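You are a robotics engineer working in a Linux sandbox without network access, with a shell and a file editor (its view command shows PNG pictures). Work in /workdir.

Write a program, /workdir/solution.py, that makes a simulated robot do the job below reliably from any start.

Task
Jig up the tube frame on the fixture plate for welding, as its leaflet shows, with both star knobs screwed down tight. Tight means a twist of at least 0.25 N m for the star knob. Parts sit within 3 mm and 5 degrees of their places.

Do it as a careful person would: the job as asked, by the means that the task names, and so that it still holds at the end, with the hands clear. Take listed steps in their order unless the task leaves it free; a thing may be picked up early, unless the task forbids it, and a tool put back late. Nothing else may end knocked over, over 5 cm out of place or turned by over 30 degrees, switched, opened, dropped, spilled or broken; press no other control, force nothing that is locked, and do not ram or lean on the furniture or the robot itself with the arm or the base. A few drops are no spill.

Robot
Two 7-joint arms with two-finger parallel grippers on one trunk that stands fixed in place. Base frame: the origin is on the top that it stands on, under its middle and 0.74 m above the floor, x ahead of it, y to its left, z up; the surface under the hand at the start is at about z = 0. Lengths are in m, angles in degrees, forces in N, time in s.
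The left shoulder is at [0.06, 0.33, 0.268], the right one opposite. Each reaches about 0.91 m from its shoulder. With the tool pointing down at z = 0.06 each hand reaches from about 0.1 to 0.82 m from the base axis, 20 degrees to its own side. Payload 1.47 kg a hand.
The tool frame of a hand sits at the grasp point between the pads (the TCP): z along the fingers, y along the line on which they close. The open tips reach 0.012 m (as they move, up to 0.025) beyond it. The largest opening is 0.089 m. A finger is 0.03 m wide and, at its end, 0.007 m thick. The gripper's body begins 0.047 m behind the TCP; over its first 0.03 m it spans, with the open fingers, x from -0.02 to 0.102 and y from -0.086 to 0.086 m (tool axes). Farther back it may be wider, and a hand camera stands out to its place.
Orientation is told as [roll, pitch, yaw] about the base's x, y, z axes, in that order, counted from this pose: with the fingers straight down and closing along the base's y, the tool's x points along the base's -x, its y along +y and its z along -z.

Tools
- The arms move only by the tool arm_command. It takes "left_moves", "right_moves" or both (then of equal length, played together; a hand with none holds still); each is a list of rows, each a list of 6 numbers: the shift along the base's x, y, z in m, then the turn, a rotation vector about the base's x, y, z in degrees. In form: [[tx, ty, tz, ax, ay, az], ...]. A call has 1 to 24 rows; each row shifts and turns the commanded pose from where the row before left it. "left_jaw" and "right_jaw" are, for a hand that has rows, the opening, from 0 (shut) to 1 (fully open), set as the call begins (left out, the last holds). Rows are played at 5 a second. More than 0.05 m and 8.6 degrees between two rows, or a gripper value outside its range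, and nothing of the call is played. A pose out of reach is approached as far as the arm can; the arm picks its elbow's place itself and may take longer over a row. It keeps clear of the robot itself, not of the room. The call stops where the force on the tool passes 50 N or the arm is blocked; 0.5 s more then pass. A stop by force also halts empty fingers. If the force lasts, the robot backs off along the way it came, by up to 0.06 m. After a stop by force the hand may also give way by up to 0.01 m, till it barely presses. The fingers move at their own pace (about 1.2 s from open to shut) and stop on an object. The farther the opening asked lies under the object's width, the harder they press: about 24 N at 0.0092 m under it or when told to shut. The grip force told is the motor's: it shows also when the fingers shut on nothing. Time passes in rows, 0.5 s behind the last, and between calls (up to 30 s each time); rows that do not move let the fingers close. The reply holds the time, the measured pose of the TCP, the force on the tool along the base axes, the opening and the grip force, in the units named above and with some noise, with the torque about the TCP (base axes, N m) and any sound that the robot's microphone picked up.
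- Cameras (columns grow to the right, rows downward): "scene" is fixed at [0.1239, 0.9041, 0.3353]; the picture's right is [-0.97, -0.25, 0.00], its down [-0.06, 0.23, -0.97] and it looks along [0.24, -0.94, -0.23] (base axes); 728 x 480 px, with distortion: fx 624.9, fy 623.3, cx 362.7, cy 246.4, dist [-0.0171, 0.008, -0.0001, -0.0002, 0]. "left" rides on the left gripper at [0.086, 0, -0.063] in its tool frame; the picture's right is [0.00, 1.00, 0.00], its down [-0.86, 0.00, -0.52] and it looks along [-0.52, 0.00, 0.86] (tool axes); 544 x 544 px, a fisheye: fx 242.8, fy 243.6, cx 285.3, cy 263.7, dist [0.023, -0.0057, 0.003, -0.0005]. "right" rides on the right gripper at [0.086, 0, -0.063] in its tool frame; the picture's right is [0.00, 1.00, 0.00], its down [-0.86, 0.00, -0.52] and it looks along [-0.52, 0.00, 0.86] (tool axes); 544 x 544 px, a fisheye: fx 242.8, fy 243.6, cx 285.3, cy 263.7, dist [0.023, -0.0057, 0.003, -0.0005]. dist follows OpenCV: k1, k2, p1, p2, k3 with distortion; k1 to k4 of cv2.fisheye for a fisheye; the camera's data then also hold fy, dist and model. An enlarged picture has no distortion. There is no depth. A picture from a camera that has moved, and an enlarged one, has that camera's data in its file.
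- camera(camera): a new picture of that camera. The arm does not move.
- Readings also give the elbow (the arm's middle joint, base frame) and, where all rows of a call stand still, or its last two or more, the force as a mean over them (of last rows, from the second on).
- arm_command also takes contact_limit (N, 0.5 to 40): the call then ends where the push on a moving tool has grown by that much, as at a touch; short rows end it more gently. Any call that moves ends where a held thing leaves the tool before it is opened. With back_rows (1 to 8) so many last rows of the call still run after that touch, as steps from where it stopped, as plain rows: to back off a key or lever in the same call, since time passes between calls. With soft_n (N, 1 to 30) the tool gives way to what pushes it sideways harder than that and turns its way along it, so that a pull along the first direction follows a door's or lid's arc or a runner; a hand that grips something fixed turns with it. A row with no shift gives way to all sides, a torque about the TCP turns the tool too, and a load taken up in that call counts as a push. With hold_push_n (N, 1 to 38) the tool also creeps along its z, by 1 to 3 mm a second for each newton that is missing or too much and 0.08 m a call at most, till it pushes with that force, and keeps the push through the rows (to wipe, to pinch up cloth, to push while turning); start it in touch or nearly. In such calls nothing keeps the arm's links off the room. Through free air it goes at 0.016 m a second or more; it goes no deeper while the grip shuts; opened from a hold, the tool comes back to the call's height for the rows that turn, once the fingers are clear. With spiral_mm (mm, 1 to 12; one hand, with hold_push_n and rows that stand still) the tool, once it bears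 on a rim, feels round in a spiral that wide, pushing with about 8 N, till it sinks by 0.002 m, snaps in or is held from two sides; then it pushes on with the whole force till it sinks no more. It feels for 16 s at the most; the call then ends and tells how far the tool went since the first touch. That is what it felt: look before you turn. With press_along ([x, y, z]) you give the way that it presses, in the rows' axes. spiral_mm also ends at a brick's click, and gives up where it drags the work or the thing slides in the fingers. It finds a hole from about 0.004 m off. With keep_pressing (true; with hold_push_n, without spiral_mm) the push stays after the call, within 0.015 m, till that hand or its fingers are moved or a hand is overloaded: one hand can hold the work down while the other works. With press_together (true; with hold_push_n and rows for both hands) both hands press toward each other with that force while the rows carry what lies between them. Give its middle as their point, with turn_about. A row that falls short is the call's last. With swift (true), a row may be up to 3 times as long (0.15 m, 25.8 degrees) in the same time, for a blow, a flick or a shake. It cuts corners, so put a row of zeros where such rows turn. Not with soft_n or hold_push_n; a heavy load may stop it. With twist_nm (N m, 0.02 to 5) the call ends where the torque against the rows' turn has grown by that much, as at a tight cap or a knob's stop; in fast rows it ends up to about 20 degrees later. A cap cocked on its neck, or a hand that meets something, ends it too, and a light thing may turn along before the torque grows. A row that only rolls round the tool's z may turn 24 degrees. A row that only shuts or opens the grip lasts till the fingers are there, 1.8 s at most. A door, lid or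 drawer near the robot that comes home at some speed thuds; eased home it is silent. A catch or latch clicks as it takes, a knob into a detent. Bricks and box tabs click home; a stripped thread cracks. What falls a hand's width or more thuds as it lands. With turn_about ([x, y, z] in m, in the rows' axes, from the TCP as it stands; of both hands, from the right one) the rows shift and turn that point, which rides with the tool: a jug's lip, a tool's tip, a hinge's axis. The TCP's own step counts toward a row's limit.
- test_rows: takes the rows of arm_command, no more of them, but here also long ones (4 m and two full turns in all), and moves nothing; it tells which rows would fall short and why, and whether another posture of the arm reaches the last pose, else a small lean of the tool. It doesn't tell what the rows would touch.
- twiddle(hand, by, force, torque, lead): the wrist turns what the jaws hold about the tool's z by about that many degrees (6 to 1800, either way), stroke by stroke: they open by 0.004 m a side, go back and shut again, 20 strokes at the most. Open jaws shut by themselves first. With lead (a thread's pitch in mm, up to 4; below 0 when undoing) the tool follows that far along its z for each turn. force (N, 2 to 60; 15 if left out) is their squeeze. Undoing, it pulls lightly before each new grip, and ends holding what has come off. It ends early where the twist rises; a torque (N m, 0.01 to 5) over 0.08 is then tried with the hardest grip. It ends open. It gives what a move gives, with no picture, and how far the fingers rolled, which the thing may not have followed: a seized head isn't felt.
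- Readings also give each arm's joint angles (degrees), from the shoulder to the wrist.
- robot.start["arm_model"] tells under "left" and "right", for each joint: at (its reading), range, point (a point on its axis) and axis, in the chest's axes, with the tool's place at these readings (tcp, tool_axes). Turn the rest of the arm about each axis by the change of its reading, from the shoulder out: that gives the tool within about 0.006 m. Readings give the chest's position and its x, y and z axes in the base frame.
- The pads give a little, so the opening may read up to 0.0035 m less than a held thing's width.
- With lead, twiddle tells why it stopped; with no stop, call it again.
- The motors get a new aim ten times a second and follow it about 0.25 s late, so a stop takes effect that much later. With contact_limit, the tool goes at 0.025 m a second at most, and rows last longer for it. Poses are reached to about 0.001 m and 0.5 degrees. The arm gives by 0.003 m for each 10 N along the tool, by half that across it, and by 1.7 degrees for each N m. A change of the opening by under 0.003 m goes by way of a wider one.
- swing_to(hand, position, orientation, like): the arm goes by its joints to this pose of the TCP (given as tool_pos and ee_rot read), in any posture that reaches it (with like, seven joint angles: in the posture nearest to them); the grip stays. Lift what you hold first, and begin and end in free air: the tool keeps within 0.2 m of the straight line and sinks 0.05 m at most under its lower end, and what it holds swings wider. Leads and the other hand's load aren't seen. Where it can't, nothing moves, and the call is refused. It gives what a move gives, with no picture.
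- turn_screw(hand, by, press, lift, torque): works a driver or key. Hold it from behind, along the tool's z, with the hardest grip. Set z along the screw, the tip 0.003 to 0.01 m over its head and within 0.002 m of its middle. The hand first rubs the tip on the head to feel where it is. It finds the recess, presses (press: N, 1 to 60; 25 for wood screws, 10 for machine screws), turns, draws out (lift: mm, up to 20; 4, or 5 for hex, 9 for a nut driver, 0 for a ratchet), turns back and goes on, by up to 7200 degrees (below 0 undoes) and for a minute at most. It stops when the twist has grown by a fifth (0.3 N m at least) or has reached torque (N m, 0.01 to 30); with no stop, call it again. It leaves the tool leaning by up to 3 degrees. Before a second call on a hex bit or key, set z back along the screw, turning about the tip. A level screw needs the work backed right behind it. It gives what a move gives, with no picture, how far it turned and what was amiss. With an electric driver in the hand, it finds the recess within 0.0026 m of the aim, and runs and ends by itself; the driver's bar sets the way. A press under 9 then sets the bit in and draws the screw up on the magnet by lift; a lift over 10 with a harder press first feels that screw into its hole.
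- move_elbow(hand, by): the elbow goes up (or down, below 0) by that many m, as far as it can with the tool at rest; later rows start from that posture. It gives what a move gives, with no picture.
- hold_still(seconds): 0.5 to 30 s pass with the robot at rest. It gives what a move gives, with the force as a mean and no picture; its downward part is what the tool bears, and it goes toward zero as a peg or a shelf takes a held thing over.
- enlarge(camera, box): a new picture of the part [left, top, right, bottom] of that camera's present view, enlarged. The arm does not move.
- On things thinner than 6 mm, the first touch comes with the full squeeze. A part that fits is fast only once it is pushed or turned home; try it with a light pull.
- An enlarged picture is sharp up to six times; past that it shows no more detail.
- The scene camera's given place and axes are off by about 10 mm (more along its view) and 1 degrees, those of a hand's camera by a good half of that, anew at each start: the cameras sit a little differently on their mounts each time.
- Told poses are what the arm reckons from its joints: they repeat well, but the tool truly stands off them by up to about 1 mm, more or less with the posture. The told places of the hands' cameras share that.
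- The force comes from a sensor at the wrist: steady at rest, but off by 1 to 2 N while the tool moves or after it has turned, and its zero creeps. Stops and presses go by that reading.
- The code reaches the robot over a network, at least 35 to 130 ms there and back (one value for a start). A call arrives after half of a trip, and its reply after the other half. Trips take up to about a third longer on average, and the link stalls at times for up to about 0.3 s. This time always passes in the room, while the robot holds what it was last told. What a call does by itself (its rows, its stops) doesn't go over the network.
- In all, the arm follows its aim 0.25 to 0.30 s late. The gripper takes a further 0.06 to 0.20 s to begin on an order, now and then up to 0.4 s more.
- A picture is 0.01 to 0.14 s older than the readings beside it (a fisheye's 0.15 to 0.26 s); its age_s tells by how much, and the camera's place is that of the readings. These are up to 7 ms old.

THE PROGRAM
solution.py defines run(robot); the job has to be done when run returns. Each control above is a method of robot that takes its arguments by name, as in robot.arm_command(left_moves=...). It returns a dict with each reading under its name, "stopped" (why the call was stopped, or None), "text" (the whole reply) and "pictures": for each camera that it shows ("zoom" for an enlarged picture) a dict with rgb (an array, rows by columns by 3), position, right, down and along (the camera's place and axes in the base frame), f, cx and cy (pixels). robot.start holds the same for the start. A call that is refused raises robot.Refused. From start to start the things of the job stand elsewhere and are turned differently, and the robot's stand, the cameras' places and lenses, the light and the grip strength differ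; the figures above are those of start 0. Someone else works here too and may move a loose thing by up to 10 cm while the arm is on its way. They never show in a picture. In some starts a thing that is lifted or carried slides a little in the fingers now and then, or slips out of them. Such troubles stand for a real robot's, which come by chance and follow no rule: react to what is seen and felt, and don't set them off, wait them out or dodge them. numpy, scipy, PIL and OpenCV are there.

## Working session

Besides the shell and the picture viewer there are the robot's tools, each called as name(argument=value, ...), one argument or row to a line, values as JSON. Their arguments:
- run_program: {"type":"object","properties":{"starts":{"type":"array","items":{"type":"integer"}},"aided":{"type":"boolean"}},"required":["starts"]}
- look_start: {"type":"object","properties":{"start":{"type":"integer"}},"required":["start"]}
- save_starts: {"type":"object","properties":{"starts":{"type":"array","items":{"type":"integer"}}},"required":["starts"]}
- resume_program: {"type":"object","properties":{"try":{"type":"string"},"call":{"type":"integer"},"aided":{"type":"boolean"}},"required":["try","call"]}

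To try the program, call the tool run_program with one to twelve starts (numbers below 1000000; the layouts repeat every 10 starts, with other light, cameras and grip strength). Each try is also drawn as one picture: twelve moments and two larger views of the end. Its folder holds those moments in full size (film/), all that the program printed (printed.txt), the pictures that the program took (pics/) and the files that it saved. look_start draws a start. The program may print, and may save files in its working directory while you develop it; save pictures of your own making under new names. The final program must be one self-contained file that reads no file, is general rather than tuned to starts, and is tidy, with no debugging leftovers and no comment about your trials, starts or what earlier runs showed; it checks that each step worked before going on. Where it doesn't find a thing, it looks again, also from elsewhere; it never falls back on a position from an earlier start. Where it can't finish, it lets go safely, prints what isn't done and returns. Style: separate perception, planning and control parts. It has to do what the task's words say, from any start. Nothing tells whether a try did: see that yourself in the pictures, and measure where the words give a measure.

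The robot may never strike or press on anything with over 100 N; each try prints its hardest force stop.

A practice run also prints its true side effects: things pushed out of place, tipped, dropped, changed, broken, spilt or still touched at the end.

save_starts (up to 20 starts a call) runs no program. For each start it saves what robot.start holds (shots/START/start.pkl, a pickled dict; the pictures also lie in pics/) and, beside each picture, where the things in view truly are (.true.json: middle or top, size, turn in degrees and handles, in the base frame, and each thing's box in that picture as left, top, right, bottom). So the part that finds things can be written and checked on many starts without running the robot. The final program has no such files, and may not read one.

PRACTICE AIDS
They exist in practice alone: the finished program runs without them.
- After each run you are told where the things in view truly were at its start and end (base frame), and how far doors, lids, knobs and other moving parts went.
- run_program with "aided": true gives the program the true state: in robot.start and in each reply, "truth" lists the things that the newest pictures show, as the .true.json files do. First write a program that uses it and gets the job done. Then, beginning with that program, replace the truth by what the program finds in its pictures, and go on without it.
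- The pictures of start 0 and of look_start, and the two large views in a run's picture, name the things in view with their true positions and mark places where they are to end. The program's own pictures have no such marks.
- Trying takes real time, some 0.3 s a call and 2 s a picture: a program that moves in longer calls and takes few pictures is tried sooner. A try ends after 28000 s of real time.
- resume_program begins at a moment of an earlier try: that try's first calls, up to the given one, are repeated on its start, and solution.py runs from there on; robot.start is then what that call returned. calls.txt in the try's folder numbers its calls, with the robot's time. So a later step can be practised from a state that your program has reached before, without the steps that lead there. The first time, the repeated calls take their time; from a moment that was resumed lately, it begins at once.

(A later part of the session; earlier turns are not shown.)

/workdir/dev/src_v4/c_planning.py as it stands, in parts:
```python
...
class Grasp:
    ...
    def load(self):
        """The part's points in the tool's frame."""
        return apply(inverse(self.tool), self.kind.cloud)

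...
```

```bash
cd /workdir; cat dev/lg.sh; ls runs/027_start42 | head -30 | tr '\n' ' '; cut -c1-230 runs/027_start42/log.txt | awk '/DROP|MISHAP/{f=1} f' | grep -v "in hand\|local plate\|lowered\|  inspect\|  shut\|  down" | head -70
```

```text
#!/bin/bash
# lg.sh run pattern
grep -v 'TEXT arm_command \["' runs/$1/log.txt | sed 's/sup 1.00 weak 1.00 sides 1.00/OK/; s/ sides 1.00//; s/views /v/; s/, /,/g; s/\([0-9]\.[0-9][0-9][0-9][0-9]\)[0-9]*/\1/g' | grep -E "${2:-.}" | cut -c1-${3:-140}
calls.txt film film.png log.txt pics printed.txt seek_0151.pkl seek_0166.pkl seek_0225.pkl seek_0240.pkl seek_0298.pkl seek_0313.pkl seek_0360.pkl seek_0372.pkl seek_0384.pkl seek_0399.pkl seek_0414.pkl seek_0427.pkl seek_0440.pkl seek_0454.pkl seek_0467.pkl seek_0479.pkl seek_0491.pkl seek_0504.pkl seek_0516.pkl seek_0531.pkl seek_0544.pkl seek_0559.pkl seek_0574.pkl seek_0589.pkl 126 220 MISHAP the stop pin slipped out of the fingers
127 222 STEP 4 stop pin 2
139 229   review clamp washer ([-0.52, -0.4, -0.84], 0.01, 1.38) sup 0.93 weak 0.84 sides 1.00 views 4
151 238 SEARCH stop pin [ 0.254 -0.176  0.152] TRUE [([279, -185, 34], 82)]
151 238   strays stop pin 4 [([280, -183, 34], 81, 'm1.03 r0.50'), ([294, -184, 21], 82, 'm0.67 r0.26'), ([226, -278, 74], 166, 'm0.67 r0.19')]
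166 277   close TRUE [([279, -185, 34], 82)]
166 277   strays stop pin 5 [([280, -183, 34], 81, 'm1.09 r0.53'), ([267, -183, 17], 94, 'm0.60 r0.33'), ([295, -186, 14], 62, 'm0.61 r0.31')]
166 277   no option right 0
166 277   no option left 0
181 277   chose right [279.1, -201.7, 54.6, 3.3, 41.2, -87.3] [137.8, 48.8, 44.4, -0.0, -40.0, -45.0] 0
183 304   before grasp ([-0.27, 0.49, 0.96], -0.1, 0.11) sup 0.95 weak 0.80 sides 1.00 views 1 0.031 0.0244
190 318 TEXT arm_command ["right hand out of reach, approached as far as the arm can: row 24 (row 24: the arm would meet the robot's body; short by 0.024 m and 0.0 degrees)"]
190 318 SHORT [138.6, 48.7, 82.6, -0.2, -40.0, -45.1] [137.8, 48.8, 58.4, -0.0, -40.0, -45.0] [-1.7  0.2 -2.1] [140.   29.8 -50.9 120.8  -5.9  68.5 -43.8]
190 318 MISHAP the right arm fell short
195 327   set down [0.1, -0.1, -0.3, -0.2, -0.2, 0.3] True [-0.5 -0.3  0.8]
200 335 STEP 4 stop pin 3
225 354 SEARCH stop pin [0.15  0.057 0.028] TRUE [([150, 56, 23], 0)]
225 354   strays stop pin 4 [([153, 55, 23], 8, 'm0.99 r0.79'), ([317, -99, 26], 6, 'm0.80 r0.15'), ([259, -107, 56], 162, 'm0.68 r0.20')]
240 393   close TRUE [([150, 56, 23], 0)]
240 393   strays stop pin 5 [([151, 58, 23], 1, 'm1.18 r0.78')]
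241 393   chose left [150.6, 57.6, 49.1, 0.3, -0.7, -11.7] [227.5, -58.2, 65.2, 0.0, 0.0, -15.1] 0
243 408   before grasp ([0.15, -0.35, 0.27], -0.0, 0.0) sup 1.00 weak 1.00 sides 1.00 views 1 0.031 0.0213
260 429 STEP 5 stop pin 1
262 433   chose right [228.1, -291.8, 54.6, 0.0, 0.0, -15.0] [327.4, -108.4, 65.2, 0.0, 0.0, -15.1] 0
264 436   before grasp ([0.74, -0.29, 0.62], -0.0, 0.0) sup 1.00 weak 1.00 sides 1.00 views 1 0.031 0.021
271 445 DROP stop pin [266.3, -223.2, 152.7, 0.2, 0.0, -15.2]
273 448 MISHAP the stop pin slipped out of the fingers
274 449 STEP 5 stop pin 2
286 457   review corner gusset ([-0.61, 1.1, 0.26], 0.18, 0.24) sup 1.00 weak 0.99 sides 1.00 views 4
286 457   review clamp washer ([-0.99, -0.63, 0.06], 0.0, 1.07) sup 0.96 weak 0.91 sides 1.00 views 4
286 457   review clamp washer ([-1.02, -0.38, -0.21], -0.0, 0.67) sup 0.91 weak 0.84 sides 1.00 views 4
298 466 SEARCH stop pin [ 0.291 -0.177  0.152] TRUE [([270, -171, 36], 91)]
298 466   strays stop pin 4 [([270, -169, 36], 91, 'm1.14 r0.51'), ([273, -183, 22], 3, 'm0.80 r0.22'), ([336, -194, 14], 83, 'm0.68 r0.14')]
313 505   close TRUE [([270, -171, 36], 91)]
313 505   strays stop pin 5 [([270, -169, 37], 91, 'm1.12 r0.53'), ([272, -182, 22], 2, 'm0.71 r0.22')]
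313 505   no option right 0
313 505   no option left 0
320 505   chose right [270.5, -155.3, 54.4, -3.1, -30.5, -87.2] [132.0, -133.4, 36.3, 0.0, 60.0, -180.0] 0
322 527   before grasp ([-0.47, 0.09, -1.09], 0.32, 0.92) sup 0.98 weak 0.86 sides 1.00 views 1 0.031 0.024
329 540 TEXT arm_command ['right hand out of reach, approached as far as the arm can: row 17 (row 17: joint 2, 4 at its end (1 is at the shoulder); short by 0.002 m and 3.0 degrees)', 'the right forearm leant on something, up to 3
329 540 BLOCKED [160.0, -139.5, 148.5, -1.6, 23.9, -143.5] [132.0, -133.4, 50.3, 0.0, 60.0, -180.0] [ 0.6  0.  -0.5] [ 124.3 -112.5  -43.6  182.   -68.2  107.4   80.8]
329 540 MISHAP the right arm was blocked
331 541 TEXT arm_command ['the right forearm leant on something, up to 44 N', 'hardest press of base, trunk or arm so far: 42 N']
331 541 BLOCKED [163.6, -142.1, 147.7, -0.4, 24.3, -143.7] [134.7, -67.2, 58.5, -1.6, 23.9, -150.0] [ 1.1  0.6 -0.9] [ 125.  -112.3  -43.6  181.9  -68.8  108.8   81.5]
332 542 TEXT arm_command ['right hand out of reach, approached as far as the arm can: row 1 (row 1: joint 2, 4 at its end (1 is at the shoulder); short by 0.005 m and 0.0 degrees)', 'the right forearm leant on something, up to 44 
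333 543 TEXT arm_command ['the right forearm leant on something, up to 26 N', 'heard: thud', 'hardest press of base, trunk or arm so far: 42 N']
334 544 TEXT arm_command ['the right forearm leant on something, up to 26 N', 'hardest press of base, trunk or arm so far: 42 N']
335 546 TEXT arm_command ['heard: thud', 'hardest press of base, trunk or arm so far: 42 N']
336 551 STEP 5 stop pin 3
338 553 TEXT arm_command ['hardest press of base, trunk or arm so far: 42 N']
341 555 TEXT arm_command ['hardest press of base, trunk or arm so far: 42 N']
344 557 TEXT arm_command ['hardest press of base, trunk or arm so far: 42 N']
347 559 TEXT arm_command ['hardest press of base, trunk or arm so far: 42 N']
350 561 TEXT arm_command ['hardest press of base, trunk or arm so far: 42 N']
353 563 TEXT arm_command ['hardest press of base, trunk or arm so far: 42 N']
356 565 TEXT arm_command ['hardest press of base, trunk or arm so far: 42 N']
359 567 TEXT arm_command ['hardest press of base, trunk or arm so far: 42 N']
360 567 SEARCH stop pin [ 0.164 -0.142  0.148] TRUE [([-774, 339, -727], 90)]
360 567   strays stop pin 4 [([331, -194, 25], 70, 'm0.76 r0.16'), ([327, -263, 34], 148, 'm0.70 r0.12'), ([331, -32, 48], 126, 'm0.58 r0.19')]
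362 593 TEXT arm_command ['hardest press of base, trunk or arm so far: 42 N']
365 595 TEXT arm_command ['hardest press of base, trunk or arm so far: 42 N']
368 597 TEXT arm_command ['hardest press of base, trunk or arm so far: 42 N']
371 599 TEXT arm_command ['hardest press of base, trunk or arm so far: 42 N']
372 599 SEARCH stop pin [ 0.19  -0.093  0.03 ] TRUE [([-774, 339, -727], 90)]
372 599   strays stop pin 4 [([336, -192, 12], 73, 'm0.73 r0.21'), ([327, -199, 35], 144, 'm0.72 r0.13'), ([334, -274, 25], 173, 'm0.67 r0.13')]
374 626 TEXT arm_command ['hardest press of base, trunk or arm so far: 42 N']
377 628 TEXT arm_command ['hardest press of base, trunk or arm so far: 42 N']
380 630 TEXT arm_command ['hardest press of base, trunk or arm so far: 42 N']
383 632 TEXT arm_command ['hardest press of base, trunk or arm so far: 42 N']
384 632 SEARCH stop pin [ 0.19  -0.303  0.03 ] TRUE [([-774, 339, -727], 90)]
```

```bash
cd /workdir; grep -E "^3(2[0-9]|3[0-6]) " runs/027_start42/log.txt | cut -c1-330; sed -n '320,336p' runs/027_start42/calls.txt | cut -c1-220; for s in 44 49; do echo == $s; grep -B3 -A3 "SHORT" runs/027_start$s/log.txt | cut -c1-260; done
```

```text
320 505   chose right [270.5, -155.3, 54.4, -3.1, -30.5, -87.2] [132.0, -133.4, 36.3, 0.0, 60.0, -180.0] 0
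322 527   before grasp ([-0.47, 0.09, -1.09], 0.32, 0.92) sup 0.98 weak 0.86 sides 1.00 views 1 0.031 0.024
326 532   down [-0.2, -0.4, -0.2, 0.1, -0.1, 0.1] False [-0.2 -0.2  0. ] j4 143.2
327 534   shut 0.0248 0.025
329 540 TEXT arm_command ['right hand out of reach, approached as far as the arm can: row 17 (row 17: joint 2, 4 at its end (1 is at the shoulder); short by 0.002 m and 3.0 degrees)', 'the right forearm leant on something, up to 31 N']
329 540 BLOCKED [160.0, -139.5, 148.5, -1.6, 23.9, -143.5] [132.0, -133.4, 50.3, 0.0, 60.0, -180.0] [ 0.6  0.  -0.5] [ 124.3 -112.5  -43.6  182.   -68.2  107.4   80.8]
329 540 MISHAP the right arm was blocked
331 541 TEXT arm_command ['the right forearm leant on something, up to 44 N', 'hardest press of base, trunk or arm so far: 42 N']
331 541 BLOCKED [163.6, -142.1, 147.7, -0.4, 24.3, -143.7] [134.7, -67.2, 58.5, -1.6, 23.9, -150.0] [ 1.1  0.6 -0.9] [ 125.  -112.3  -43.6  181.9  -68.8  108.8   81.5]
332 542 TEXT arm_command ['right hand out of reach, approached as far as the arm can: row 1 (row 1: joint 2, 4 at its end (1 is at the shoulder); short by 0.005 m and 0.0 degrees)', 'the right forearm leant on something, up to 44 N', 'hardest press of base, trunk or arm so far: 42 N']
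333 543 TEXT arm_command ['the right forearm leant on something, up to 26 N', 'heard: thud', 'hardest press of base, trunk or arm so far: 42 N']
334 544 TEXT arm_command ['the right forearm leant on something, up to 26 N', 'hardest press of base, trunk or arm so far: 42 N']
335 546 TEXT arm_command ['heard: thud', 'hardest press of base, trunk or arm so far: 42 N']
336 551 STEP 5 stop pin 3
320 523.9 s test_rows
321 527.2 s arm_command
322 527.3 s enlarge
323 529.2 s arm_command
324 529.9 s arm_command
325 530.7 s arm_command
326 532.5 s arm_command
327 533.7 s arm_command
328 535.3 s arm_command
329 539.5 s arm_command
330 539.9 s test_rows
331 540.8 s arm_command
332 541.7 s arm_command
333 543.2 s arm_command
334 544.5 s arm_command
335 545.7 s arm_command
336 550.8 s swing_to
== 44
311 489   down [0.1, 0.0, -0.4, -0.1, -0.2, -0.0] False [-0.1 -0.1 -0.3] j4 148.2
312 491   shut 0.02 0.02
316 498 TEXT arm_command ["left hand out of reach, approached as far as the arm can: row 1 (row 1: the arm would meet the robot's body; short by 0.005 m and 0.0 degrees)"]
316 498 SHORT [359.2, 34.0, 68.0, 54.0, 0.0, 269.9] [359.4, 33.8, 58.2, 54.0, 0.0, 270.0] [ 0.   0.1 -1.9] [-32.8 -57.1 108.  159.    9.3  -6.2 169.6]
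316 498 MISHAP the left arm fell short
324 500 TEXT arm_command ["left hand out of reach, approached as far as the arm can: row 1 (row 1: the arm would meet the robot's body; short by 0.005 m and 0.0 degrees)"]
328 511 STEP 7 long tube 3
== 49
105 230   set down [-0.6, -0.5, -2.5, -0.4, 0.1, -0.1] True [0.5 0.  0. ]
107 233 STEP 0 stop pin 3
108 236 TEXT arm_command ['left hand out of reach, approached as far as the arm can: row 5 (row 5: joint 2, 7 at its end (1 is at the shoulder); short by 0.029 m and 5.0 degrees)']
108 236 SHORT [161.8, 66.4, 155.5, 0.1, 49.4, 61.9] [360.0, 416.8, 280.0, 0.0, 0.0, 0.0] [-0.2 -0.1  0.8] [ 143.4 -115.8  -60.6  160.7  105.3  -74.6 -175.7]
108 236 MISHAP the left arm fell short
111 243 STEP 0 stop pin 4
130 261 SEARCH stop pin [ 0.118 -0.019  0.013] TRUE [([119, -16, 12], 90)]
--
482 852 TEXT arm_command ['left hand out of reach, approached as far as the arm can: row 1 (row 1: joint 6 at its end (1 is at the shoulder); short by 0.005 m and 0.0 degrees)']
487 857   lowered [1.3, -0.4, 1.0, -0.7, -0.3, 0.1] False [-0.8  3.2 -0.5]
489 860 TEXT arm_command ['left hand out of reach, approached as far as the arm can: row 1 (row 1: joint 6 at its end (1 is at the shoulder); short by 0.012 m and 0.0 degrees)']
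489 860 SHORT [370.9, -88.7, 61.7, -0.4, 20.6, 0.2] [373.0, -87.9, 117.1, -0.7, 20.4, 0.2] [-0.1  0.1  0.1] [  50.7   79.3  -26.8   25.  -139.8  -94.    38.9]
489 860 MISHAP the left arm fell short
490 861 TEXT arm_command ['left hand out of reach, approached as far as the arm can: row 3 (row 3: joint 6 at its end (1 is at the shoulder); short by 0.007 m and 0.0 degrees)']
491 862 TEXT arm_command ['left hand out of reach, approached as far as the arm can: row 1 (row 1: joint 5, 6 at its end (1 is at the shoulder); short by 0.013 m and 0.0 degrees)']
```

```bash
cd /workdir; python3 - <<'E'
import pickle
d=pickle.load(open('shots/0/start.pkl','rb')) if __import__('os').path.exists('shots/0/start.pkl') else None
import pprint; pprint.pprint(d['arm_model'],width=200,compact=True)
E
grep -h "leant\|hardest press" runs/0*/log.txt | grep -o "the [a-z]* [a-z ]* leant on[^,]*" | sort | uniq -c; grep -l "leant" runs/0*/log.txt
```

```text
{'left': {'at': [53.28, -24.16, -16.68, 117.26, -6.78, 86.08, -141.58],
          'axis': [[0.0, 0.0, -1.0], [0.8015, 0.598, 0.0], [0.2447, -0.328, -0.9124], [0.6112, 0.7827, -0.1174], [-0.7812, 0.6204, 0.0694], [0.622, 0.7831, 0.0004], [0.0006, -0.0009, 1.0]],
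          'point': [[0.06, 0.33, 0.0], [0.06, 0.33, 0.0], [-0.0117, 0.4261, 0.2674], [0.0278, 0.3983, 0.288], [0.3052, 0.1897, 0.341], [0.3052, 0.1897, 0.341], [0.3647, 0.1425, 0.2439]],
          'range': [[-175.0, 175.0], [-116.0, 118.0], [-175.0, 175.0], [-3.0, 181.0], [-175.0, 175.0], [-95.0, 178.0], [-175.0, 175.0]],
          'slides': [False, False, False, False, False, False, False],
          'tcp': [0.3646, 0.1426, 0.0941],
          'tool_axes': [[-1.0, 0.0007, 0.0006], [0.0007, 1.0, 0.0009], [-0.0006, 0.0009, -1.0]]},
 'right': {'at': [78.8, -34.21, -47.4, 126.2, -24.91, 79.57, -138.4],
           'axis': [[0.0, 0.0, 1.0], [-0.9809, 0.1943, 0.0], [-0.1092, -0.5515, 0.827], [-0.5457, 0.7287, 0.4138], [0.735, 0.6534, -0.1813], [-0.6645, 0.7473, -0.0003], [0.0, -0.0005, -1.0]],
           'point': [[0.06, -0.33, 0.0], [0.06, -0.33, 0.0], [0.028, -0.4916, 0.2423], [0.0716, -0.4703, 0.2623], [0.3545, -0.2624, 0.2694], [0.3545, -0.2624, 0.2694], [0.4113, -0.2119, 0.1723]],
           'range': [[-175.0, 175.0], [-116.0, 118.0], [-175.0, 175.0], [-3.0, 181.0], [-175.0, 175.0], [-95.0, 178.0], [-175.0, 175.0]],
           'slides': [False, False, False, False, False, False, False],
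           'tcp': [0.4113, -0.212, 0.0225],
           'tool_axes': [[-1.0, -0.0007, 0.0], [-0.0007, 1.0, -0.0005], [0.0, -0.0005, -1.0]]}}
      6 the right forearm leant on something
runs/019_start24/log.txt
runs/027_start42/log.txt
```

```bash
cd /workdir; cat dev/probe_reach.py | head -40; ls runs | grep 026; head -c 2500 runs/026*/printed.txt; head -c 2500 runs/026*/log.txt
```

```text
def INJECT(robot):
    team = Team(robot); arm = team.arms["left"]
    arm.travel(np.array([0.3, 0.25, 0.2, 0, 0, 90]))
    rng = np.random.default_rng(0); n = 0
    while n < 330:
        a, r = rng.uniform(-100, 70), rng.uniform(0.09, 0.21)
        lean = rng.choice([0, 0, 1, 2]); 
        st = np.array([0.06 + r * np.cos(np.radians(a)), 0.33 + r * np.sin(np.radians(a)), rng.uniform(0.025, 0.05),
                       rng.uniform(-30, 30) * (lean == 2), rng.uniform(-36, 36) * (lean == 1), rng.uniform(-45, 295)])
        span = np.linalg.norm(apply(tool_pose(st), WRIST) - SHOULDER)
        if not 0.13 < span < 0.25: continue
        n += 1
        rows = arm.rows(arm.waypoints(route(arm.stance, st), 1.0, 90))
        try: text = robot.test_rows(left_moves=rows)["text"]
        except robot.Refused as e: text = "REFUSED " + str(e)
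        log("PROBE", S(st), round(span, 3), len(rows), repr(text[:400]))
    raise SystemExit("done")
026_start5
Traceback (most recent call last):
  File "solution.py", line 2229, in run
    if INJECT: INJECT(robot)
               ~~~~~~^^^^^^^
  File "solution.py", line 2254, in INJECT
    raise SystemExit("done")
SystemExit: done

2 3 PROBE [201.8, 393.2, 48.4, 0.0, -0.0, 246.5] 0.158 3 'left hand would fall short: row 3 (row 3: joint 2, 4 at its end (1 is at the shoulder); short by 0.028 m and 0.0 degrees; another posture of the arm reaches the last pose)'
3 3 PROBE [46.7, 152.9, 46.6, 2.5, -0.0, 98.7] 0.177 2 'every row is in reach'
4 3 PROBE [132.7, 524.6, 41.3, 0.0, -0.0, 0.9] 0.209 2 "left hand would fall short: row 1, 2 (row 1: the arm would meet the robot's body; short by 0.15 m and 40.0 degrees; another posture of the arm reaches the last pose)"
5 3 PROBE [201.2, 388.9, 32.8, -0.0, 28.0, 272.6] 0.158 4 "left hand would fall short: row 4 (row 4: the arm would meet the robot's body; short by 0.095 m and 2.0 degrees; no clear posture reaches the last pose from here; it does with the tool turned by [-1.0, 13.0, 7.0] degrees about the base axes)"
6 3 PROBE [182.9, 229.8, 39.9, -0.0, -0.0, 257.7] 0.16 3 'left hand would fall short: row 3 (row 3: joint 2, 4 at its end (1 is at the shoulder); short by 0.03 m and 0.0 degrees; another posture of the arm reaches the last pose)'
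7 3 PROBE [138.9, 185.3, 27.1, 0.0, 0.0, 36.4] 0.165 2 'left hand would fall short: row 2 (row 2: joint 2, 4 at its end (1 is at the shoulder); short by 0.033 m and 0.0 degrees; another posture of the arm reaches the last pose)'
8 3 PROBE [123.7, 403.2, 28.8, -0.0, 21.3, 33.4] 0.185 2 "left hand would fall short: row 1, 2 (row 1: the arm would meet the robot's body; short by 0.074 m and 18.0 degrees; no clear posture reaches the last pose from here; it does with the tool turned by [-28.0, 7.0, 8.0] degrees about the base axes)"
9 3 PROBE [57.2, 191.5, 30.0, -0.0, 0.0, 56.6] 0.139 2 'left hand would fall short: row 2 (row 2: joint 2, 4 at its end (1 is at the shoulder); short by 0.071 m and 0.0 degrees; another posture of the arm reaches the last pose)'
10 3 PROBE [170.4, 358.0, 34.1, -23.7, 0.0, 270.2] 0.212 4 "left hand would fall short: row 3, 4 (row 3: the arm would meet the robot's body; short by 0.02 m and 20.0 degrees; no clear posture reaches the last pose from here)"
11 3 PROBE [245.2, 243.1, 37.5, -4.5, 0.0, 293.3] 0.218 4 'every row is in reach'
12 3 PROBE [129.7, 457.4, 37.4, 1.8, 0.0, 96.0] 0.151 2 'left hand would fall short: row 2 (row 2: joint 2, 4 at its end (1 is at the shoulder); short by 0.046 m and 0.0 degrees; another posture of the arm reaches the last pose)'
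13 3 PROBE [178.0, 477.2, 37.0, -16.1, 0.0, 269.0] 0.237 3 'every row is in reach'
14 3 PROBE [44.1, 154.4, 25.4, 0.0, 0.0, 270.9] 0.
```

```bash
cd /workdir; for r in runs/02[1-7]_* runs/019_*; do grep -H "SHORT\|BLOCKED\|UNWIND" $r/log.txt | sed 's/runs\///; s/\/log.txt//; s/, /,/g; s/  */ /g' | cut -c1-200; done
```

```text
021_start32:279 428 UNWIND [ 138.2 -63.4 -83.1 131.9 -65.3 77.3 -136. ]
021_start32:291 443 UNWIND [ 137.7 -23.8 -91.4 133.8 -31.7 50.1 -157.3]
021_start32:364 538 UNWIND [ 165.8 -29.5 -103.8 121. -34.3 57.1 80.6]
021_start32:1014 1909 SHORT [154.6,16.7,144.8,1.9,57.5,-195.5] [360.0,-384.7,280.0,0.0,0.0,0.0] [-0.4 0.8 0.1] [ 28.9 65.4 92.1 127.8 -77.9 133.7 168.5]
021_start32:1027 1928 UNWIND [146. -59.5 -72.3 131.4 -56.1 82.1 -79.9]
021_start33:277 401 UNWIND [ 137.8 -59.8 -83.8 132.2 -63.2 74.4 -137. ]
021_start33:298 424 UNWIND [ 161.2 -41.8 -100.9 114.1 -46.1 65.2 -145. ]
021_start33:310 439 UNWIND [ 137.8 -24.1 -91.7 133.4 -32.1 50.4 -157.7]
021_start33:441 604 UNWIND [ 138.7 64.4 -113.5 139.2 56.1 84.8 -24.1]
021_start34:279 417 UNWIND [ 138.7 -64.5 -83.1 131.6 -66.2 78.3 -135.6]
021_start34:291 433 UNWIND [ 137.2 -25.2 -90.7 133.9 -33.4 50.8 -156.5]
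021_start34:552 759 UNWIND [136.8 -55.3 -77.4 137.2 -57. 72.9 -87.3]
021_start36:116 183 UNWIND [ 148.1 -17.5 -109.7 127.8 -22. 48.5 -127.8]
021_start36:280 387 UNWIND [ 138.8 -64.8 -82.9 131.5 -66.3 78.7 -135.1]
021_start36:295 404 UNWIND [ 155.3 -36.1 -104.8 115.2 -40.5 61.1 -156.3]
022_start32:516 918 SHORT [399.4,227.3,35.0,-0.1,60.8,142.0] [399.9,226.9,28.0,-0.1,61.0,141.8] [0.1 0.3 0. ] [-36.8 50.5 19. 168.4 -40.7 -73.5 -41.1]
023_start25:1838 2489 UNWIND [136.8 -49. -82.3 121.7 -50.8 75.2 -19. ]
024_start40:492 748 UNWIND [163.1 -45.1 -90.8 144.6 -60.4 54.7 22.9]
024_start40:652 960 UNWIND [ 161.1 -41.1 -101.3 114.6 -45.4 64.3 -145.1]
024_start40:714 1054 UNWIND [-76.4 10.7 141. 142.1 -9.4 46.8 26.6]
024_start40:742 1086 UNWIND [154.6 -45. -97.5 105.7 -47. 73.7 -64.4]
024_start40:926 1353 UNWIND [139.3 -17.1 -86.3 125.6 -20.7 57.3 120.1]
024_start40:1109 1699 UNWIND [ 167.6 -48.2 -117.3 103. -48.9 60.9 -26.1]
024_start40:1344 2092 UNWIND [ 168.4 -46.8 -118.7 103.4 -47.4 60. -26.6]
024_start40:1578 2521 UNWIND [ 168.1 -47.7 -117.8 103.1 -48.6 60.7 -25.8]
024_start41:376 574 UNWIND [152.9 -75.1 -69.8 144.2 -65.1 89.1 29.7]
024_start41:646 957 UNWIND [ 135.1 -36. -88.7 134.4 -44.3 56.5 -149.6]
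024_start41:658 972 UNWIND [ 137.8 -39.4 -88.4 132.4 -47.3 59.3 -146.7]
024_start41:727 1066 UNWIND [ 170.7 -36.8 -117. 103.2 -36.6 63. 156.1]
024_start41:742 1087 UNWIND [ 175.5 -58.9 -109.6 67.8 -54.1 86. -123.3]
024_start41:862 1255 UNWIND [ 164.7 -29.6 -102.7 121.6 -35.3 56.8 81.6]
024_start41:1223 1881 UNWIND [162. -34.4 -97.5 119.2 -37.9 62.4 80.9]
025_start42:183 296 UNWIND [174.4 -70.2 -95. 79.3 -69.7 89. -62. ]
025_start42:274 415 UNWIND [ 143.5 -22.9 -104.4 127.7 -28.7 50. -62.3]
025_start42:921 1472 UNWIND [136.6 -53.9 -94.8 110.9 -57. 74.3 16.5]
025_start42:1005 1606 UNWIND [141.9 50.5 -89.4 120.4 54.9 70.6 118.4]
025_start42:1458 2189 UNWIND [ 173.9 -41. -111.4 104.2 -42.5 65.3 -102.9]
025_start42:1583 2350 BLOCKED [250.5,16.7,81.7,0.4,0.6,-89.9] [249.8,16.1,100.0,0.2,0.5,-89.8] [ 0.6 -0.1 -2.1] [ 85.2 0.2 -24.1 144.2 0. 34.9 -28.8]
025_start43:219 355 UNWIND [ 144.2 -19.9 -105.6 127.9 -24.9 49.5 -35.6]
025_start43:390 582 UNWIND [ 143.4 -76.9 -75.9 106.4 -73.1 99.5 -107.3]
025_start43:431 644 UNWIND [ 151. -23.1 -112.5 112.3 -24.5 60.8 -130.4]
025_start44:116 196 UNWIND [ 148.3 -18.4 -109.5 127.8 -24.2 48.8 -125.3]
025_start44:397 566 UNWIND [ 139.2 -68.7 -82. 131.5 -68.9 81.7 -134.3]
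025_start44:409 580 UNWIND [ 136.4 -24.2 -90.4 134.2 -31.4 50.3 -158.3]
025_start44:535 734 UNWIND [ 165.5 -30.3 -103.2 121. -35.4 57.5 81.4]
025_start44:642 868 UNWIND [ 135.9 -21.5 -102.3 125.7 -26.7 52.7 -130.7]
025_start44:731 988 UNWIND [165. -29.1 -99.2 124.1 -35.3 56.2 -48.5]
025_start44:1009 1338 UNWIND [135.1 -47.6 -79.4 136. -51.9 67. 87. ]
025_start44:1172 1540 UNWIND [163.3 -49.4 -90.4 121.5 -53.8 69.8 -37. ]
025_start44:1470 1913 UNWIND [146.5 -49.5 -77.4 153.1 -59.2 59.9 25.8]
025_start44:1523 1976 UNWIND [ 150.1 -23.7 -111.4 112.4 -25.1 61.2 -130.4]
025_start44:1794 2304 UNWIND [155.5 -72.6 -80.1 122.4 -70. 88.5 -35.6]
025_start45:258 382 UNWIND [ 147.5 -19.2 -99.1 131.6 -25.7 48.4 -114. ]
025_start45:326 470 UNWIND [ 148.8 -44.3 -97.2 106.7 -46.4 73.1 -116.2]
025_start46:278 400 UNWIND [ 138. -63.1 -83. 132.1 -65.2 77.2 -135.9]
025_start46:290 414 UNWIND [ 137.2 -23.2 -91.1 134. -30.8 50. -158.1]
025_start46:396 535 UNWIND [ 136.8 -16.3 -102.3 120.2 -18.9 57.6 -135.8]
025_start46:437 588 UNWIND [ 150. -23.7 -111.3 112.2 -25. 61.3 -130.4]
025_start46:511 665 UNWIND [ 139.9 -14. -109.1 126.7 -17.2 49.7 -137.1]
025_start46:702 915 UNWIND [140.1 -65.1 -77.9 133.9 -63.3 81.1 -85.6]
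025_start46:973 1252 UNWIND [137.5 -45.1 -72.1 157.3 -55.2 55.3 21.4]
025_start46:1052 1347 UNWIND [ 143.7 58.9 -100.4 132.5 60.2 76.5 11.3]
025_start46:1312 1684 UNWIND [143.8 -79.9 -73.7 135.7 -71.1 93.8 -78.3]
025_start46:1569 1990 UNWIND [135.4 -42.9 -82.1 133.9 -48.8 64. 82.8]
025_start47:264 399 SHORT [362.4,-364.6,273.0,0.0,-0.1,-13.9] [360.0,-385.6,280.0,0.0,0.0,0.0] [ 0.9 0.6 -2.4] [ 167.8 34.3 -175.3 140. 2.7 74.1 -175.3]
025_start47:306 451 UNWIND [ 144.5 -21.8 -109.1 114.8 -23.9 59.8 -133.7]
025_start47:347 511 UNWIND [ 148.6 -25.3 -109.3 112.1 -27.1 62. -127.7]
025_start47:500 722 UNWIND [ 156.1 -34.9 -106.1 115. -39.1 60.5 -156.7]
025_start47:695 984 UNWIND [161.7 -43.5 -94.8 120. -49.3 65.4 90.6]
027_start42:190 318 SHORT [138.6,48.7,82.6,-0.2,-40.0,-45.1] [137.8,48.8,58.4,-0.0,-40.0,-45.0] [-1.7 0.2 -2.1] [140. 29.8 -50.9 120.8 -5.9 68.5 -43.8]
027_start42:329 540 BLOCKED [160.0,-139.5,148.5,-1.6,23.9,-143.5] [132.0,-133.4,50.3,0.0,60.0,-180.0] [ 0.6 0. -0.5] [ 124.3 -112.5 -43.6 182. -68.2 107.4 80.8]
027_start42:331 541 BLOCKED [163.6,-142.1,147.7,-0.4,24.3,-143.7] [134.7,-67.2,58.5,-1.6,23.9,-150.0] [ 1.1 0.6 -0.9] [ 125. -112.3 -43.6 181.9 -68.8 108.8 81.5]
027_start42:440 738 UNWIND [ 141.5 -36.4 -109.4 103. -37.1 68. -135.8]
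027_start42:559 1010 UNWIND [ 175.4 -44.3 -114.4 97.3 -43.2 67.9 -107.7]
027_start42:709 1286 UNWIND [ 147.5 -29.1 -119.2 103.7 -28. 64.1 -141.5]
027_start43:185 363 UNWIND [ 173.6 -50.6 -107.9 100.6 -51.4 69.9 -99.7]
027_start43:437 723 UNWIND [ 136.9 -55.7 -84.3 132.4 -59.8 71.6 -139. ]
027_start43:449 737 UNWIND [ 136.5 -23.9 -90.4 134.3 -32.3 50. -156.8]
027_start43:646 1010 UNWIND [161.7 -45.2 -94.4 120. -50.7 66.5 -88.6]
027_start43:874 1334 UNWIND [ 142.5 -59.9 -85.3 109. -60.1 84.2 -108.9]
027_start43:1101 1607 UNWIND [164.9 -51.7 -99.1 107. -54.3 72.6 -97.3]
027_start44:116 210 UNWIND [ 146.6 -18. -108. 128.5 -23.9 48. -125.9]
027_start44:316 498 SHORT [359.2,34.0,68.0,54.0,0.0,269.9] [359.4,33.8,58.2,54.0,0.0,270.0] [ 0. 0.1 -1.9] [-32.8 -57.1 108. 159. 9.3 -6.2 169.6]
027_start44:540 809 UNWIND [ 139.1 -64.3 -83.1 131.2 -65.7 78.8 -135.8]
027_start44:552 823 UNWIND [ 136.8 -23.7 -90.4 134.1 -31.7 50.3 -157.5]
027_start44:597 876 UNWIND [ 158.5 -31.9 -108.3 107.4 -33.7 65.7 -71.8]
027_start44:744 1196 UNWIND [ 147.5 -59. -87.9 104.8 -59.4 84.4 -108.5]
027_start45:526 843 UNWIND [ 148.1 -55.1 -90.1 105.5 -55.8 81. -110.8]
027_start45:1138 1609 UNWIND [136.3 -51.6 -80.5 123.1 -52.8 76.6 -11.8]
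027_start45:1189 1674 UNWIND [ 140.3 -29.1 -119. 103.6 -28.3 64.4 -164.2]
027_start46:345 546 UNWIND [ 138.7 -64.5 -83. 131.6 -66. 78.3 -135.4]
027_start46:357 562 UNWIND [ 137.3 -23.6 -91.1 134. -31.4 50. -157.1]
027_start46:504 747 UNWIND [172.1 -66.9 -89.4 104. -67.5 84.9 -84.1]
027_start48:203 375 UNWIND [ 169.4 -54.1 -89.1 125. -59. 70.8 -115.5]
027_start48:225 404 UNWIND [ 140.8 -30.8 -99.2 126.4 -38.6 55.3 -160.6]
027_start48:394 615 UNWIND [ 135.1 -32.7 -89.1 134.6 -41.7 54.7 -151.4]
027_start48:406 630 UNWIND [ 137.7 -37.9 -88.4 132.5 -46.2 58.8 -147.2]
027_start48:584 894 UNWIND [ 151.5 -37.5 -116.1 116.7 -43.1 53.4 -31. ]
027_start48:736 1084 UNWIND [ 150.8 22.9 -104.9 138.6 28.7 51.3 25.9]
027_start49:88 185 UNWIND [ 149.3 -31.8 -102.8 119.7 -37.1 58.4 -114.8]
027_start49:108 236 SHORT [161.8,66.4,155.5,0.1,49.4,61.9] [360.0,416.8,280.0,0.0,0.0,0.0] [-0.2 -0.1 0.8] [ 143.4 -115.8 -60.6 160.7 105.3 -74.6 -175.7]
027_start49:367 684 UNWIND [136.7 -77.7 -63.6 141.5 -61.9 96. -77.5]
027_start49:489 860 SHORT [370.9,-88.7,61.7,-0.4,20.6,0.2] [373.0,-87.9,117.1,-0.7,20.4,0.2] [-0.1 0.1 0.1] [ 50.7 79.3 -26.8 25. -139.8 -94. 38.9]
027_start49:544 945 UNWIND [ 144.5 -68.2 -80.8 107.7 -66.6 91.6 -105.9]
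027_start49:628 1051 UNWIND [ 137.2 -26.8 -90.3 133.5 -34.8 52. -155.1]
027_start50:535 907 UNWIND [ 141.5 -80.3 -78.5 130.9 -75.2 92.3 -131.2]
027_start50:547 923 UNWIND [ 137.9 -42.1 -87.8 132.3 -49.9 61. -144.7]
027_start50:837 1297 UNWIND [142.1 -72.5 -76.2 133.7 -68.2 87.6 97.3]
027_start51:323 514 UNWIND [ 146.3 -63.4 -85.3 104.4 -63.1 87.7 -109.1]
027_start51:402 658 UNWIND [ 167.1 -57.4 -104.3 90. -56.5 78.1 -110.5]
027_start51:522 838 UNWIND [ 168.6 53.7 -118. 153.6 49.7 68.7 13.5]
027_start51:572 910 UNWIND [ 135.2 -40.8 -87.6 134.2 -48.9 59.6 -146.5]
027_start51:584 926 UNWIND [ 138. -40.1 -88.3 132.5 -48.2 59.7 -145.9]
027_start53:935 1485 UNWIND [141.7 -72.9 -78.7 109.9 -50.6 106. -28. ]
027_start53:1044 1643 UNWIND [ 143.7 -64.5 -83. 108. -63.6 88.3 -107.3]
027_start53:1067 1677 UNWIND [ 135.3 -41. -87.5 133.9 -49.2 59.8 -145.8]
027_start53:1080 1693 UNWIND [ 138.7 -44.3 -87.3 131.6 -51.6 63.5 -143.5]
027_start55:444 710 SHORT [465.7,248.8,176.2,0.1,0.0,45.3] [465.6,254.9,177.0,0.0,0.0,45.3] [0.5 0.1 0.5] [ 49.7 67.9 28.5 21.3 -26.2 93. -165.4]
027_start57:181 355 UNWIND [170.9 -59.5 -99.5 100.2 -61. 76.6 -94.7]
027_start57:533 864 UNWIND [ 135.1 -35.1 -88.5 134.4 -43.6 56.2 -149.9]
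027_start57:545 878 UNWIND [ 137. -26.1 -90.4 133.8 -34.1 51.4 -155.6]
019_start24:158 256 UNWIND [ 173. -51.5 -106.9 100.9 -52.8 70.1 -113.7]
019_start24:200 308 UNWIND [ 139.1 -67.3 -84.9 123. -67.9 81.6 -113.3]
019_start24:340 536 UNWIND [139. -64.9 -38.3 178.4 -53.2 92.3 -29.1]
019_start24:805 1156 UNWIND [ 144. -92.3 -74.3 130.6 -81.2 103.1 -129.5]
019_start24:817 1172 UNWIND [ 138. -41.5 -88. 132.2 -49.2 60.9 -144.6]
019_start24:1247 1827 UNWIND [135.8 -86.4 -63.8 137.4 -67.8 104.6 77.1]
019_start25:118 199 UNWIND [ 138.1 -38.6 -106.2 103.3 -39.6 69.8 -136.4]
019_start25:560 884 UNWIND [ 114.4 -9.1 -141.7 148.4 75.8 57. -150.8]
019_start25:696 1100 UNWIND [152.4 -79.5 -78.4 127.8 -74.8 92. -78. ]
019_start26:767 1198 UNWIND [ 142.6 -84.4 -77. 130.7 -77.3 96.2 -129.9]
019_start26:782 1215 UNWIND [ 153.7 -41.6 -100.9 114.5 -46.4 64.9 -151.9]
019_start26:1006 1498 UNWIND [148.7 -44.4 -84.8 122.3 -47.6 70.8 -72.7]
019_start27:203 350 UNWIND [ 147.9 -19.3 -109.1 127.1 -24.1 49.3 -126.4]
019_start27:335 534 UNWIND [166.7 -32.1 -93.9 126.1 -38.6 58.1 95.3]
019_start27:505 784 UNWIND [138.9 -26.8 -90. 122.2 -30.8 61.7 -25.2]
019_start27:566 875 UNWIND [ 138.3 -61.9 -83.5 131.8 -64.2 76.3 -136.5]
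019_start27:581 893 UNWIND [ 156.1 -35.8 -105.6 114.6 -39.8 61.3 -156.6]
019_start29:156 248 UNWIND [ 146. -19.9 -107.2 127.4 -24.9 49.7 -140.7]
019_start29:497 710 UNWIND [ 138.4 -61.5 -83.8 131.6 -63.9 76. -136.5]
019_start29:512 728 UNWIND [ 155.4 -36. -105.1 115.1 -40.4 61.3 -155.9]
019_start29:560 786 UNWIND [154.2 -46.7 -96.2 105.6 -48.5 74.9 -63.7]
019_start29:627 883 UNWIND [161.7 -44.2 -93. 121.9 -50.5 66.2 -86.2]
019_start30:653 1040 UNWIND [146.8 -48.5 -93.9 122.6 -54.5 66.3 -9.7]
019_start30:712 1127 UNWIND [161.1 -88.5 -83.3 98.8 -87.5 96.5 -14.6]
019_start30:750 1170 UNWIND [ 158.1 -34.1 -106.6 115.3 -38.4 60.1 -154.7]
019_start30:771 1192 UNWIND [ 161.1 -42.8 -100.4 113.9 -46.9 65.9 -144.4]
019_start31:200 326 UNWIND [ 138.3 -49.7 -91. 124.4 -55.2 68.1 -119.5]
019_start31:355 583 UNWIND [139.7 -48.7 -77. 143.6 -54.6 63.8 10. ]
019_start31:470 735 UNWIND [153.8 -44.6 -97.2 106.4 -46.6 73.2 -64.4]
019_start31:518 796 UNWIND [ 137.8 -62. -83.4 132.4 -64.7 76.2 -136.4]
019_start31:530 812 UNWIND [ 138.3 -38.2 -89. 132.2 -46.4 58.9 -146.7]
```

```bash
cd /workdir; dev/lg.sh 027_start53 "." 170 | awk '/long tube 1$/{f=1} f' | grep -v "hardest press\|review\|local plate" | head -60
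```

```text
326 554 STEP 6 long tube 1
328 558   chose left [294.2,191.5,27.6,0.0,0.0,179.9] [250.3,49.7,62.0,0.0,0.0,90.0] 0
331 565   before grasp ([-0.1,0.05,0.15],0.05,0.0) OK v1 0.0248 0.017
334 569   down [0.7,-0.2,21.4,0.1,-0.2,0.1] True [0.6 0.2 0.4] j4 168.0
334 569 MISHAP the fingers met something on their way to the long tube
335 570 STEP 6 long tube 2
359 587 SEARCH long tube [0.33  0.191 0.01 ] TRUE [([329,193,10],0)]
359 587   strays long tube 4 [([330,191,9],180,'m1.30 r0.71'),([337,182,43],7,'m0.65 r0.60')]
374 627   close TRUE [([329,193,10],0)]
374 627   strays long tube 5 [([330,191,10],180,'m1.30 r0.68'),([332,192,31],21,'m0.60 r0.47')]
375 627   chose left [365.9,191.3,28.1,-0.5,0.1,179.9] [250.3,-22.3,62.0,0.0,0.0,90.0] 0
377 644   before grasp ([0.29,0.09,0.05],0.06,0.0) sup 1.00 weak 0.98 v1 0.0245 0.0171
380 648   down [0.5,0.2,20.9,0.2,-0.0,0.1] True [-0.4 -0.1  0. ] j4 156.0
380 648 MISHAP the fingers met something on their way to the long tube
381 650 STEP 6 long tube 3
405 667 SEARCH long tube [0.33  0.191 0.01 ] TRUE [([329,193,10],0)]
405 667   strays long tube 4 [([330,192,10],180,'m1.30 r0.72'),([336,173,8],11,'m0.64 r0.53')]
420 707   close TRUE [([329,193,10],0)]
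420 707   strays long tube 5 [([330,191,10],0,'m1.30 r0.71')]
421 707   chose left [306.6,191.4,30.4,0.1,12.2,180.0] [250.3,36.9,64.7,0.0,12.0,90.0] 0
423 724   before grasp ([0.02,-0.14,0.3],0.03,0.0) OK v1 0.0247 0.0172
427 729   down [0.2,-0.0,18.2,0.0,-0.1,-0.0] True [ 0.   0.1 -0.2] j4 174.7
427 729 MISHAP the fingers met something on their way to the long tube
428 730 STEP 6 long tube 4
452 747 SEARCH long tube [0.33  0.191 0.01 ] TRUE [([329,193,10],0)]
452 747   strays long tube 4 [([330,191,10],180,'m1.30 r0.72'),([335,181,41],23,'m0.63 r0.50')]
467 786   close TRUE [([329,193,10],0)]
467 786   strays long tube 5 [([330,191,10],1,'m1.30 r0.70')]
468 786   chose left [353.1,191.2,30.6,-0.6,-11.8,180.1] [250.3,-9.5,64.7,-0.0,-12.0,90.0] 0
470 802   before grasp ([0.5,0.18,-0.08],0.03,0.0) OK v1 0.0245 0.0171
474 807   down [0.6,-0.7,18.9,-0.2,0.1,-0.2] True [0.1 0.4 0.7] j4 148.4
474 807 MISHAP the fingers met something on their way to the long tube
475 808 STEP 6 long tube 5
499 826 SEARCH long tube [0.33  0.191 0.01 ] TRUE [([329,193,10],0)]
499 826   strays long tube 4 [([330,191,10],0,'m1.30 r0.74'),([338,181,42],6,'m0.60 r0.60'),([337,173,8],11,'m0.65 r0.54')]
514 865   close TRUE [([329,193,10],0)]
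514 865   strays long tube 5 [([330,191,10],180,'m1.30 r0.69'),([337,171,10],0,'m0.65 r0.52'),([332,192,31],20,'m0.56 r0.47')]
515 865   chose left [288.6,191.3,30.4,-0.3,12.1,179.9] [250.3,54.9,64.7,0.0,12.0,90.0] 0
517 881   before grasp ([0.04,0.07,0.12],0.03,0.0) OK v1 0.0246 0.0171
521 885   down [0.0,-1.2,18.5,0.3,0.1,-0.1] True [-1.1  0.1  2.1] j4 177.3
521 885 MISHAP the fingers met something on their way to the long tube
522 886 STEP 6 long tube 6
546 904 SEARCH long tube [0.33  0.191 0.01 ] TRUE [([329,193,10],0)]
546 904   strays long tube 4 [([330,191,10],0,'m1.30 r0.72'),([332,193,28],41,'m0.67 r0.42')]
561 937   close TRUE [([329,193,10],0)]
561 937   strays long tube 5 [([330,191,10],180,'m1.30 r0.69')]
562 937   chose left [340.0,191.3,32.0,-0.3,-23.8,180.1] [250.3,3.5,66.1,-0.0,-24.0,90.0] 0
564 954   before grasp ([0.29,0.09,-0.35],-0.02,0.0) OK v1 0.0246 0.0171
568 958   down [0.4,-0.6,17.3,0.0,0.1,-0.3] True [-0.3  0.1  1.1] j4 141.0
568 958 MISHAP the fingers met something on their way to the long tube
569 960 STEP 6 long tube 7
593 977 SEARCH long tube [0.33  0.191 0.01 ] TRUE [([329,193,10],0)]
593 977   strays long tube 4 [([330,191,10],0,'m1.30 r0.72'),([335,181,41],23,'m0.61 r0.52')]
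608 1012   close TRUE [([329,193,10],0)]
608 1012   strays long tube 5 [([330,191,10],0,'m1.30 r0.71'),([323,189,46],23,'m0.38 r0.32')]
609 1012   chose left [319.6,191.3,32.2,0.1,24.2,180.0] [250.3,23.9,66.1,0.0,24.0,90.0] 0
611 1029   before grasp ([-0.11,-0.1,0.08],0.07,0.0) OK v1 0.0246 0.0172
615 1034   down [-0.3,-0.1,16.7,-0.1,0.1,0.1] True [0.2 0.  0.3] j4 171.2
615 1034 MISHAP the fingers met something on their way to the long tube
616 1035 STEP 6 long tube 8
```

```bash
cd /workdir; for r in runs/*_start{3,13,23,33,43,53}; do [ -f $r/log.txt ] || continue; echo == $r; r=${r#runs/}; dev/lg.sh $r "calibrated" 150;  dev/lg.sh $r "." 150 | grep -A5 "STEP 6 long tube 1" | grep "chose\|before\|down"; done 2>/dev/null | tail -42; dev/lg.sh 027_start53 "." 170 | awk '/long tube 8$/{f=1} f' | grep -v "review\|local plate\|strays\|close\|SEARCH" | head -24
```

```text
== runs/013_start3
9 16 calibrated left ([0.25,3.19,11.31],0.67,0.21) ([326.92,13.43,35.35],-0.13,0.0) 0.0635 3
27 61 calibrated right ([0.05,-2.67,-5.92],-0.52,0.13) ([327.02,15.3,34.7],-0.02,0.0) 0.1619 4
== runs/015_start13
9 16 calibrated left ([1.23,-0.57,-3.58],-0.46,0.4) ([325.39,15.9,35.62],0.06,0.0) 0.0982 4
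27 72 calibrated right ([3.27,-1.7,-4.15],0.24,0.79) ([328.35,15.4,34.84],0.04,0.0) 0.0781 4
== runs/017_start23
9 16 calibrated left ([7.52,0.25,-3.15],-0.6,0.3) ([327.79,13.29,36.63],0.05,0.0) 4
27 65 calibrated right ([-4.67,6.8,-3.48],-0.16,0.45) ([326.2,14.36,34.4],0.17,0.0) 4
== runs/021_start33
9 15 calibrated left ([4.64,-1.42,6.9],-0.51,0.52) ([328.44,16.22,36.49],0.08,0.0) 4
27 62 calibrated right ([4.23,2.68,-11.91],0.11,0.68) ([327.51,14.44,35.15],0.15,0.0) 4
158 242   chose left [294.2,193.9,28.0,0.0,0.0,180.1] [250.9,52.1,62.0,0.0,0.0,90.1] 0
161 249   before grasp ([0.39,0.15,-0.2],-0.06,0.0) OK v1 0.0248 0.017
165 254   down [-0.1,-0.2,0.1,-0.1,-0.0,-0.0] False [0.  0.2 0.3] j4 168.9
== runs/025_start43
9 15 calibrated left ([1.13,1.41,-2.13],0.28,0.28) ([328.23,15.38,35.8],-0.04,0.0) 4
27 67 calibrated right ([5.27,1.17,-13.91],-0.12,0.32) ([326.97,14.1,34.45],0.09,0.0) 4
263 411   chose left [294.2,193.2,27.4,0.0,-0.0,180.0] [250.8,51.4,62.0,0.0,0.0,90.0] 0
266 418   before grasp ([0.14,-0.04,0.4],-0.02,0.0) OK v1 0.0247 0.017
270 422   down [0.0,-0.4,0.1,-0.1,-0.1,0.1] False [ 0.2  0.  -0.1] j4 168.7
== runs/027_start43
9 15 calibrated left ([0.95,1.31,-1.88],0.3,0.26) ([328.26,15.37,35.5],-0.05,0.0) 4
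27 73 calibrated right ([5.41,1.43,-13.84],0.03,0.27) ([326.96,13.9,34.56],-0.06,0.0) 4
318 573   chose left [294.1,193.2,27.9,0.0,0.0,179.9] [250.8,51.4,62.0,0.0,0.0,89.9] 0
321 580   before grasp ([0.36,0.11,-0.0],0.0,0.0) OK v1 0.0248 0.017
325 584   down [-0.7,0.6,-0.5,-0.0,-0.2,-0.1] False [-0.2 -0.3  0.1] j4 168.6
== runs/027_start53
9 16 calibrated left ([2.56,6.37,-4.03],-0.68,0.41) ([327.77,13.7,36.49],0.0,0.0) 4
27 75 calibrated right ([-1.4,3.75,-3.43],-0.0,0.8) ([327.1,14.98,34.91],0.07,0.0) 4
328 558   chose left [294.2,191.5,27.6,0.0,0.0,179.9] [250.3,49.7,62.0,0.0,0.0,90.0] 0
331 565   before grasp ([-0.1,0.05,0.15],0.05,0.0) OK v1 0.0248 0.017
334 569   down [0.7,-0.2,21.4,0.1,-0.2,0.1] True [0.6 0.2 0.4] j4 168.0
616 1035 STEP 6 long tube 8
656 1089   chose left [366.0,191.2,28.1,-0.4,0.2,180.0] [250.3,-22.3,62.0,0.0,0.0,90.0] 0
658 1106   before grasp ([0.24,0.07,0.14],0.01,0.0) sup 0.99 weak 0.96 v1 0.0244 0.0172
661 1110   down [0.4,-0.3,21.0,0.1,0.1,0.0] True [ 0.   0.2 -0.2] j4 156.2
661 1110 MISHAP the fingers met something on their way to the long tube
662 1111 STEP 6 long tube 9
702 1163   chose left [294.0,191.4,27.6,-0.2,0.2,180.0] [250.3,49.7,62.0,0.0,0.0,90.0] 0
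704 1180   before grasp ([-0.26,0.14,0.09],0.03,0.0) OK v1 0.0247 0.0172
708 1186   down [0.2,0.2,-0.2,0.0,0.1,-0.1] False [ 0.  -0.3  0.1] j4 169.0
709 1187   shut 0.02 0.02
713 1193   in hand ([1.33,0.22,-0.02],0.17,0.51) sup 0.96 weak 0.93 sides 0.75 v1 1
721 1201   lowered [-0.1,-0.4,0.1,-0.0,-0.3,-0.2] False [0.5 0.5 0.7]
724 1205   inspect ([-0.22,-0.55,0.08],-0.17,0.0) OK v1
724 1205 STEP 7 long tube 1
725 1205   chose left [324.4,234.6,27.4,-0.0,-0.0,0.4] [405.3,13.7,62.0,0.0,0.0,90.0] 0
727 1210   before grasp ([-0.4,-0.0,0.6],-0.0,0.0) OK v1 0.026 0.017
731 1215   down [0.0,0.0,0.5,0.3,-0.2,-0.1] False [-0.2 -0.3  0.1] j4 166.8
732 1216   shut 0.02 0.02
738 1223   in hand ([-1.92,0.01,-0.75],0.1,0.13) sup 1.00 weak 1.00 sides 0.75 v2 2
746 1232   lowered [0.4,-0.4,0.5,0.3,-0.1,-0.1] False [-0.5 -0.6  0.9]
749 1235   inspect ([-0.51,0.15,0.24],-0.07,0.0) sup 0.99 weak 0.96 v1
749 1235 STEP 8 short tube 1
750 1235   chose left [306.1,306.2,27.6,0.0,-0.0,3.1] [290.9,-88.8,62.0,0.0,0.0,0.0] 0
752 1239   before grasp ([-0.86,0.02,0.65],0.02,0.0) OK v1 0.026 0.017
```

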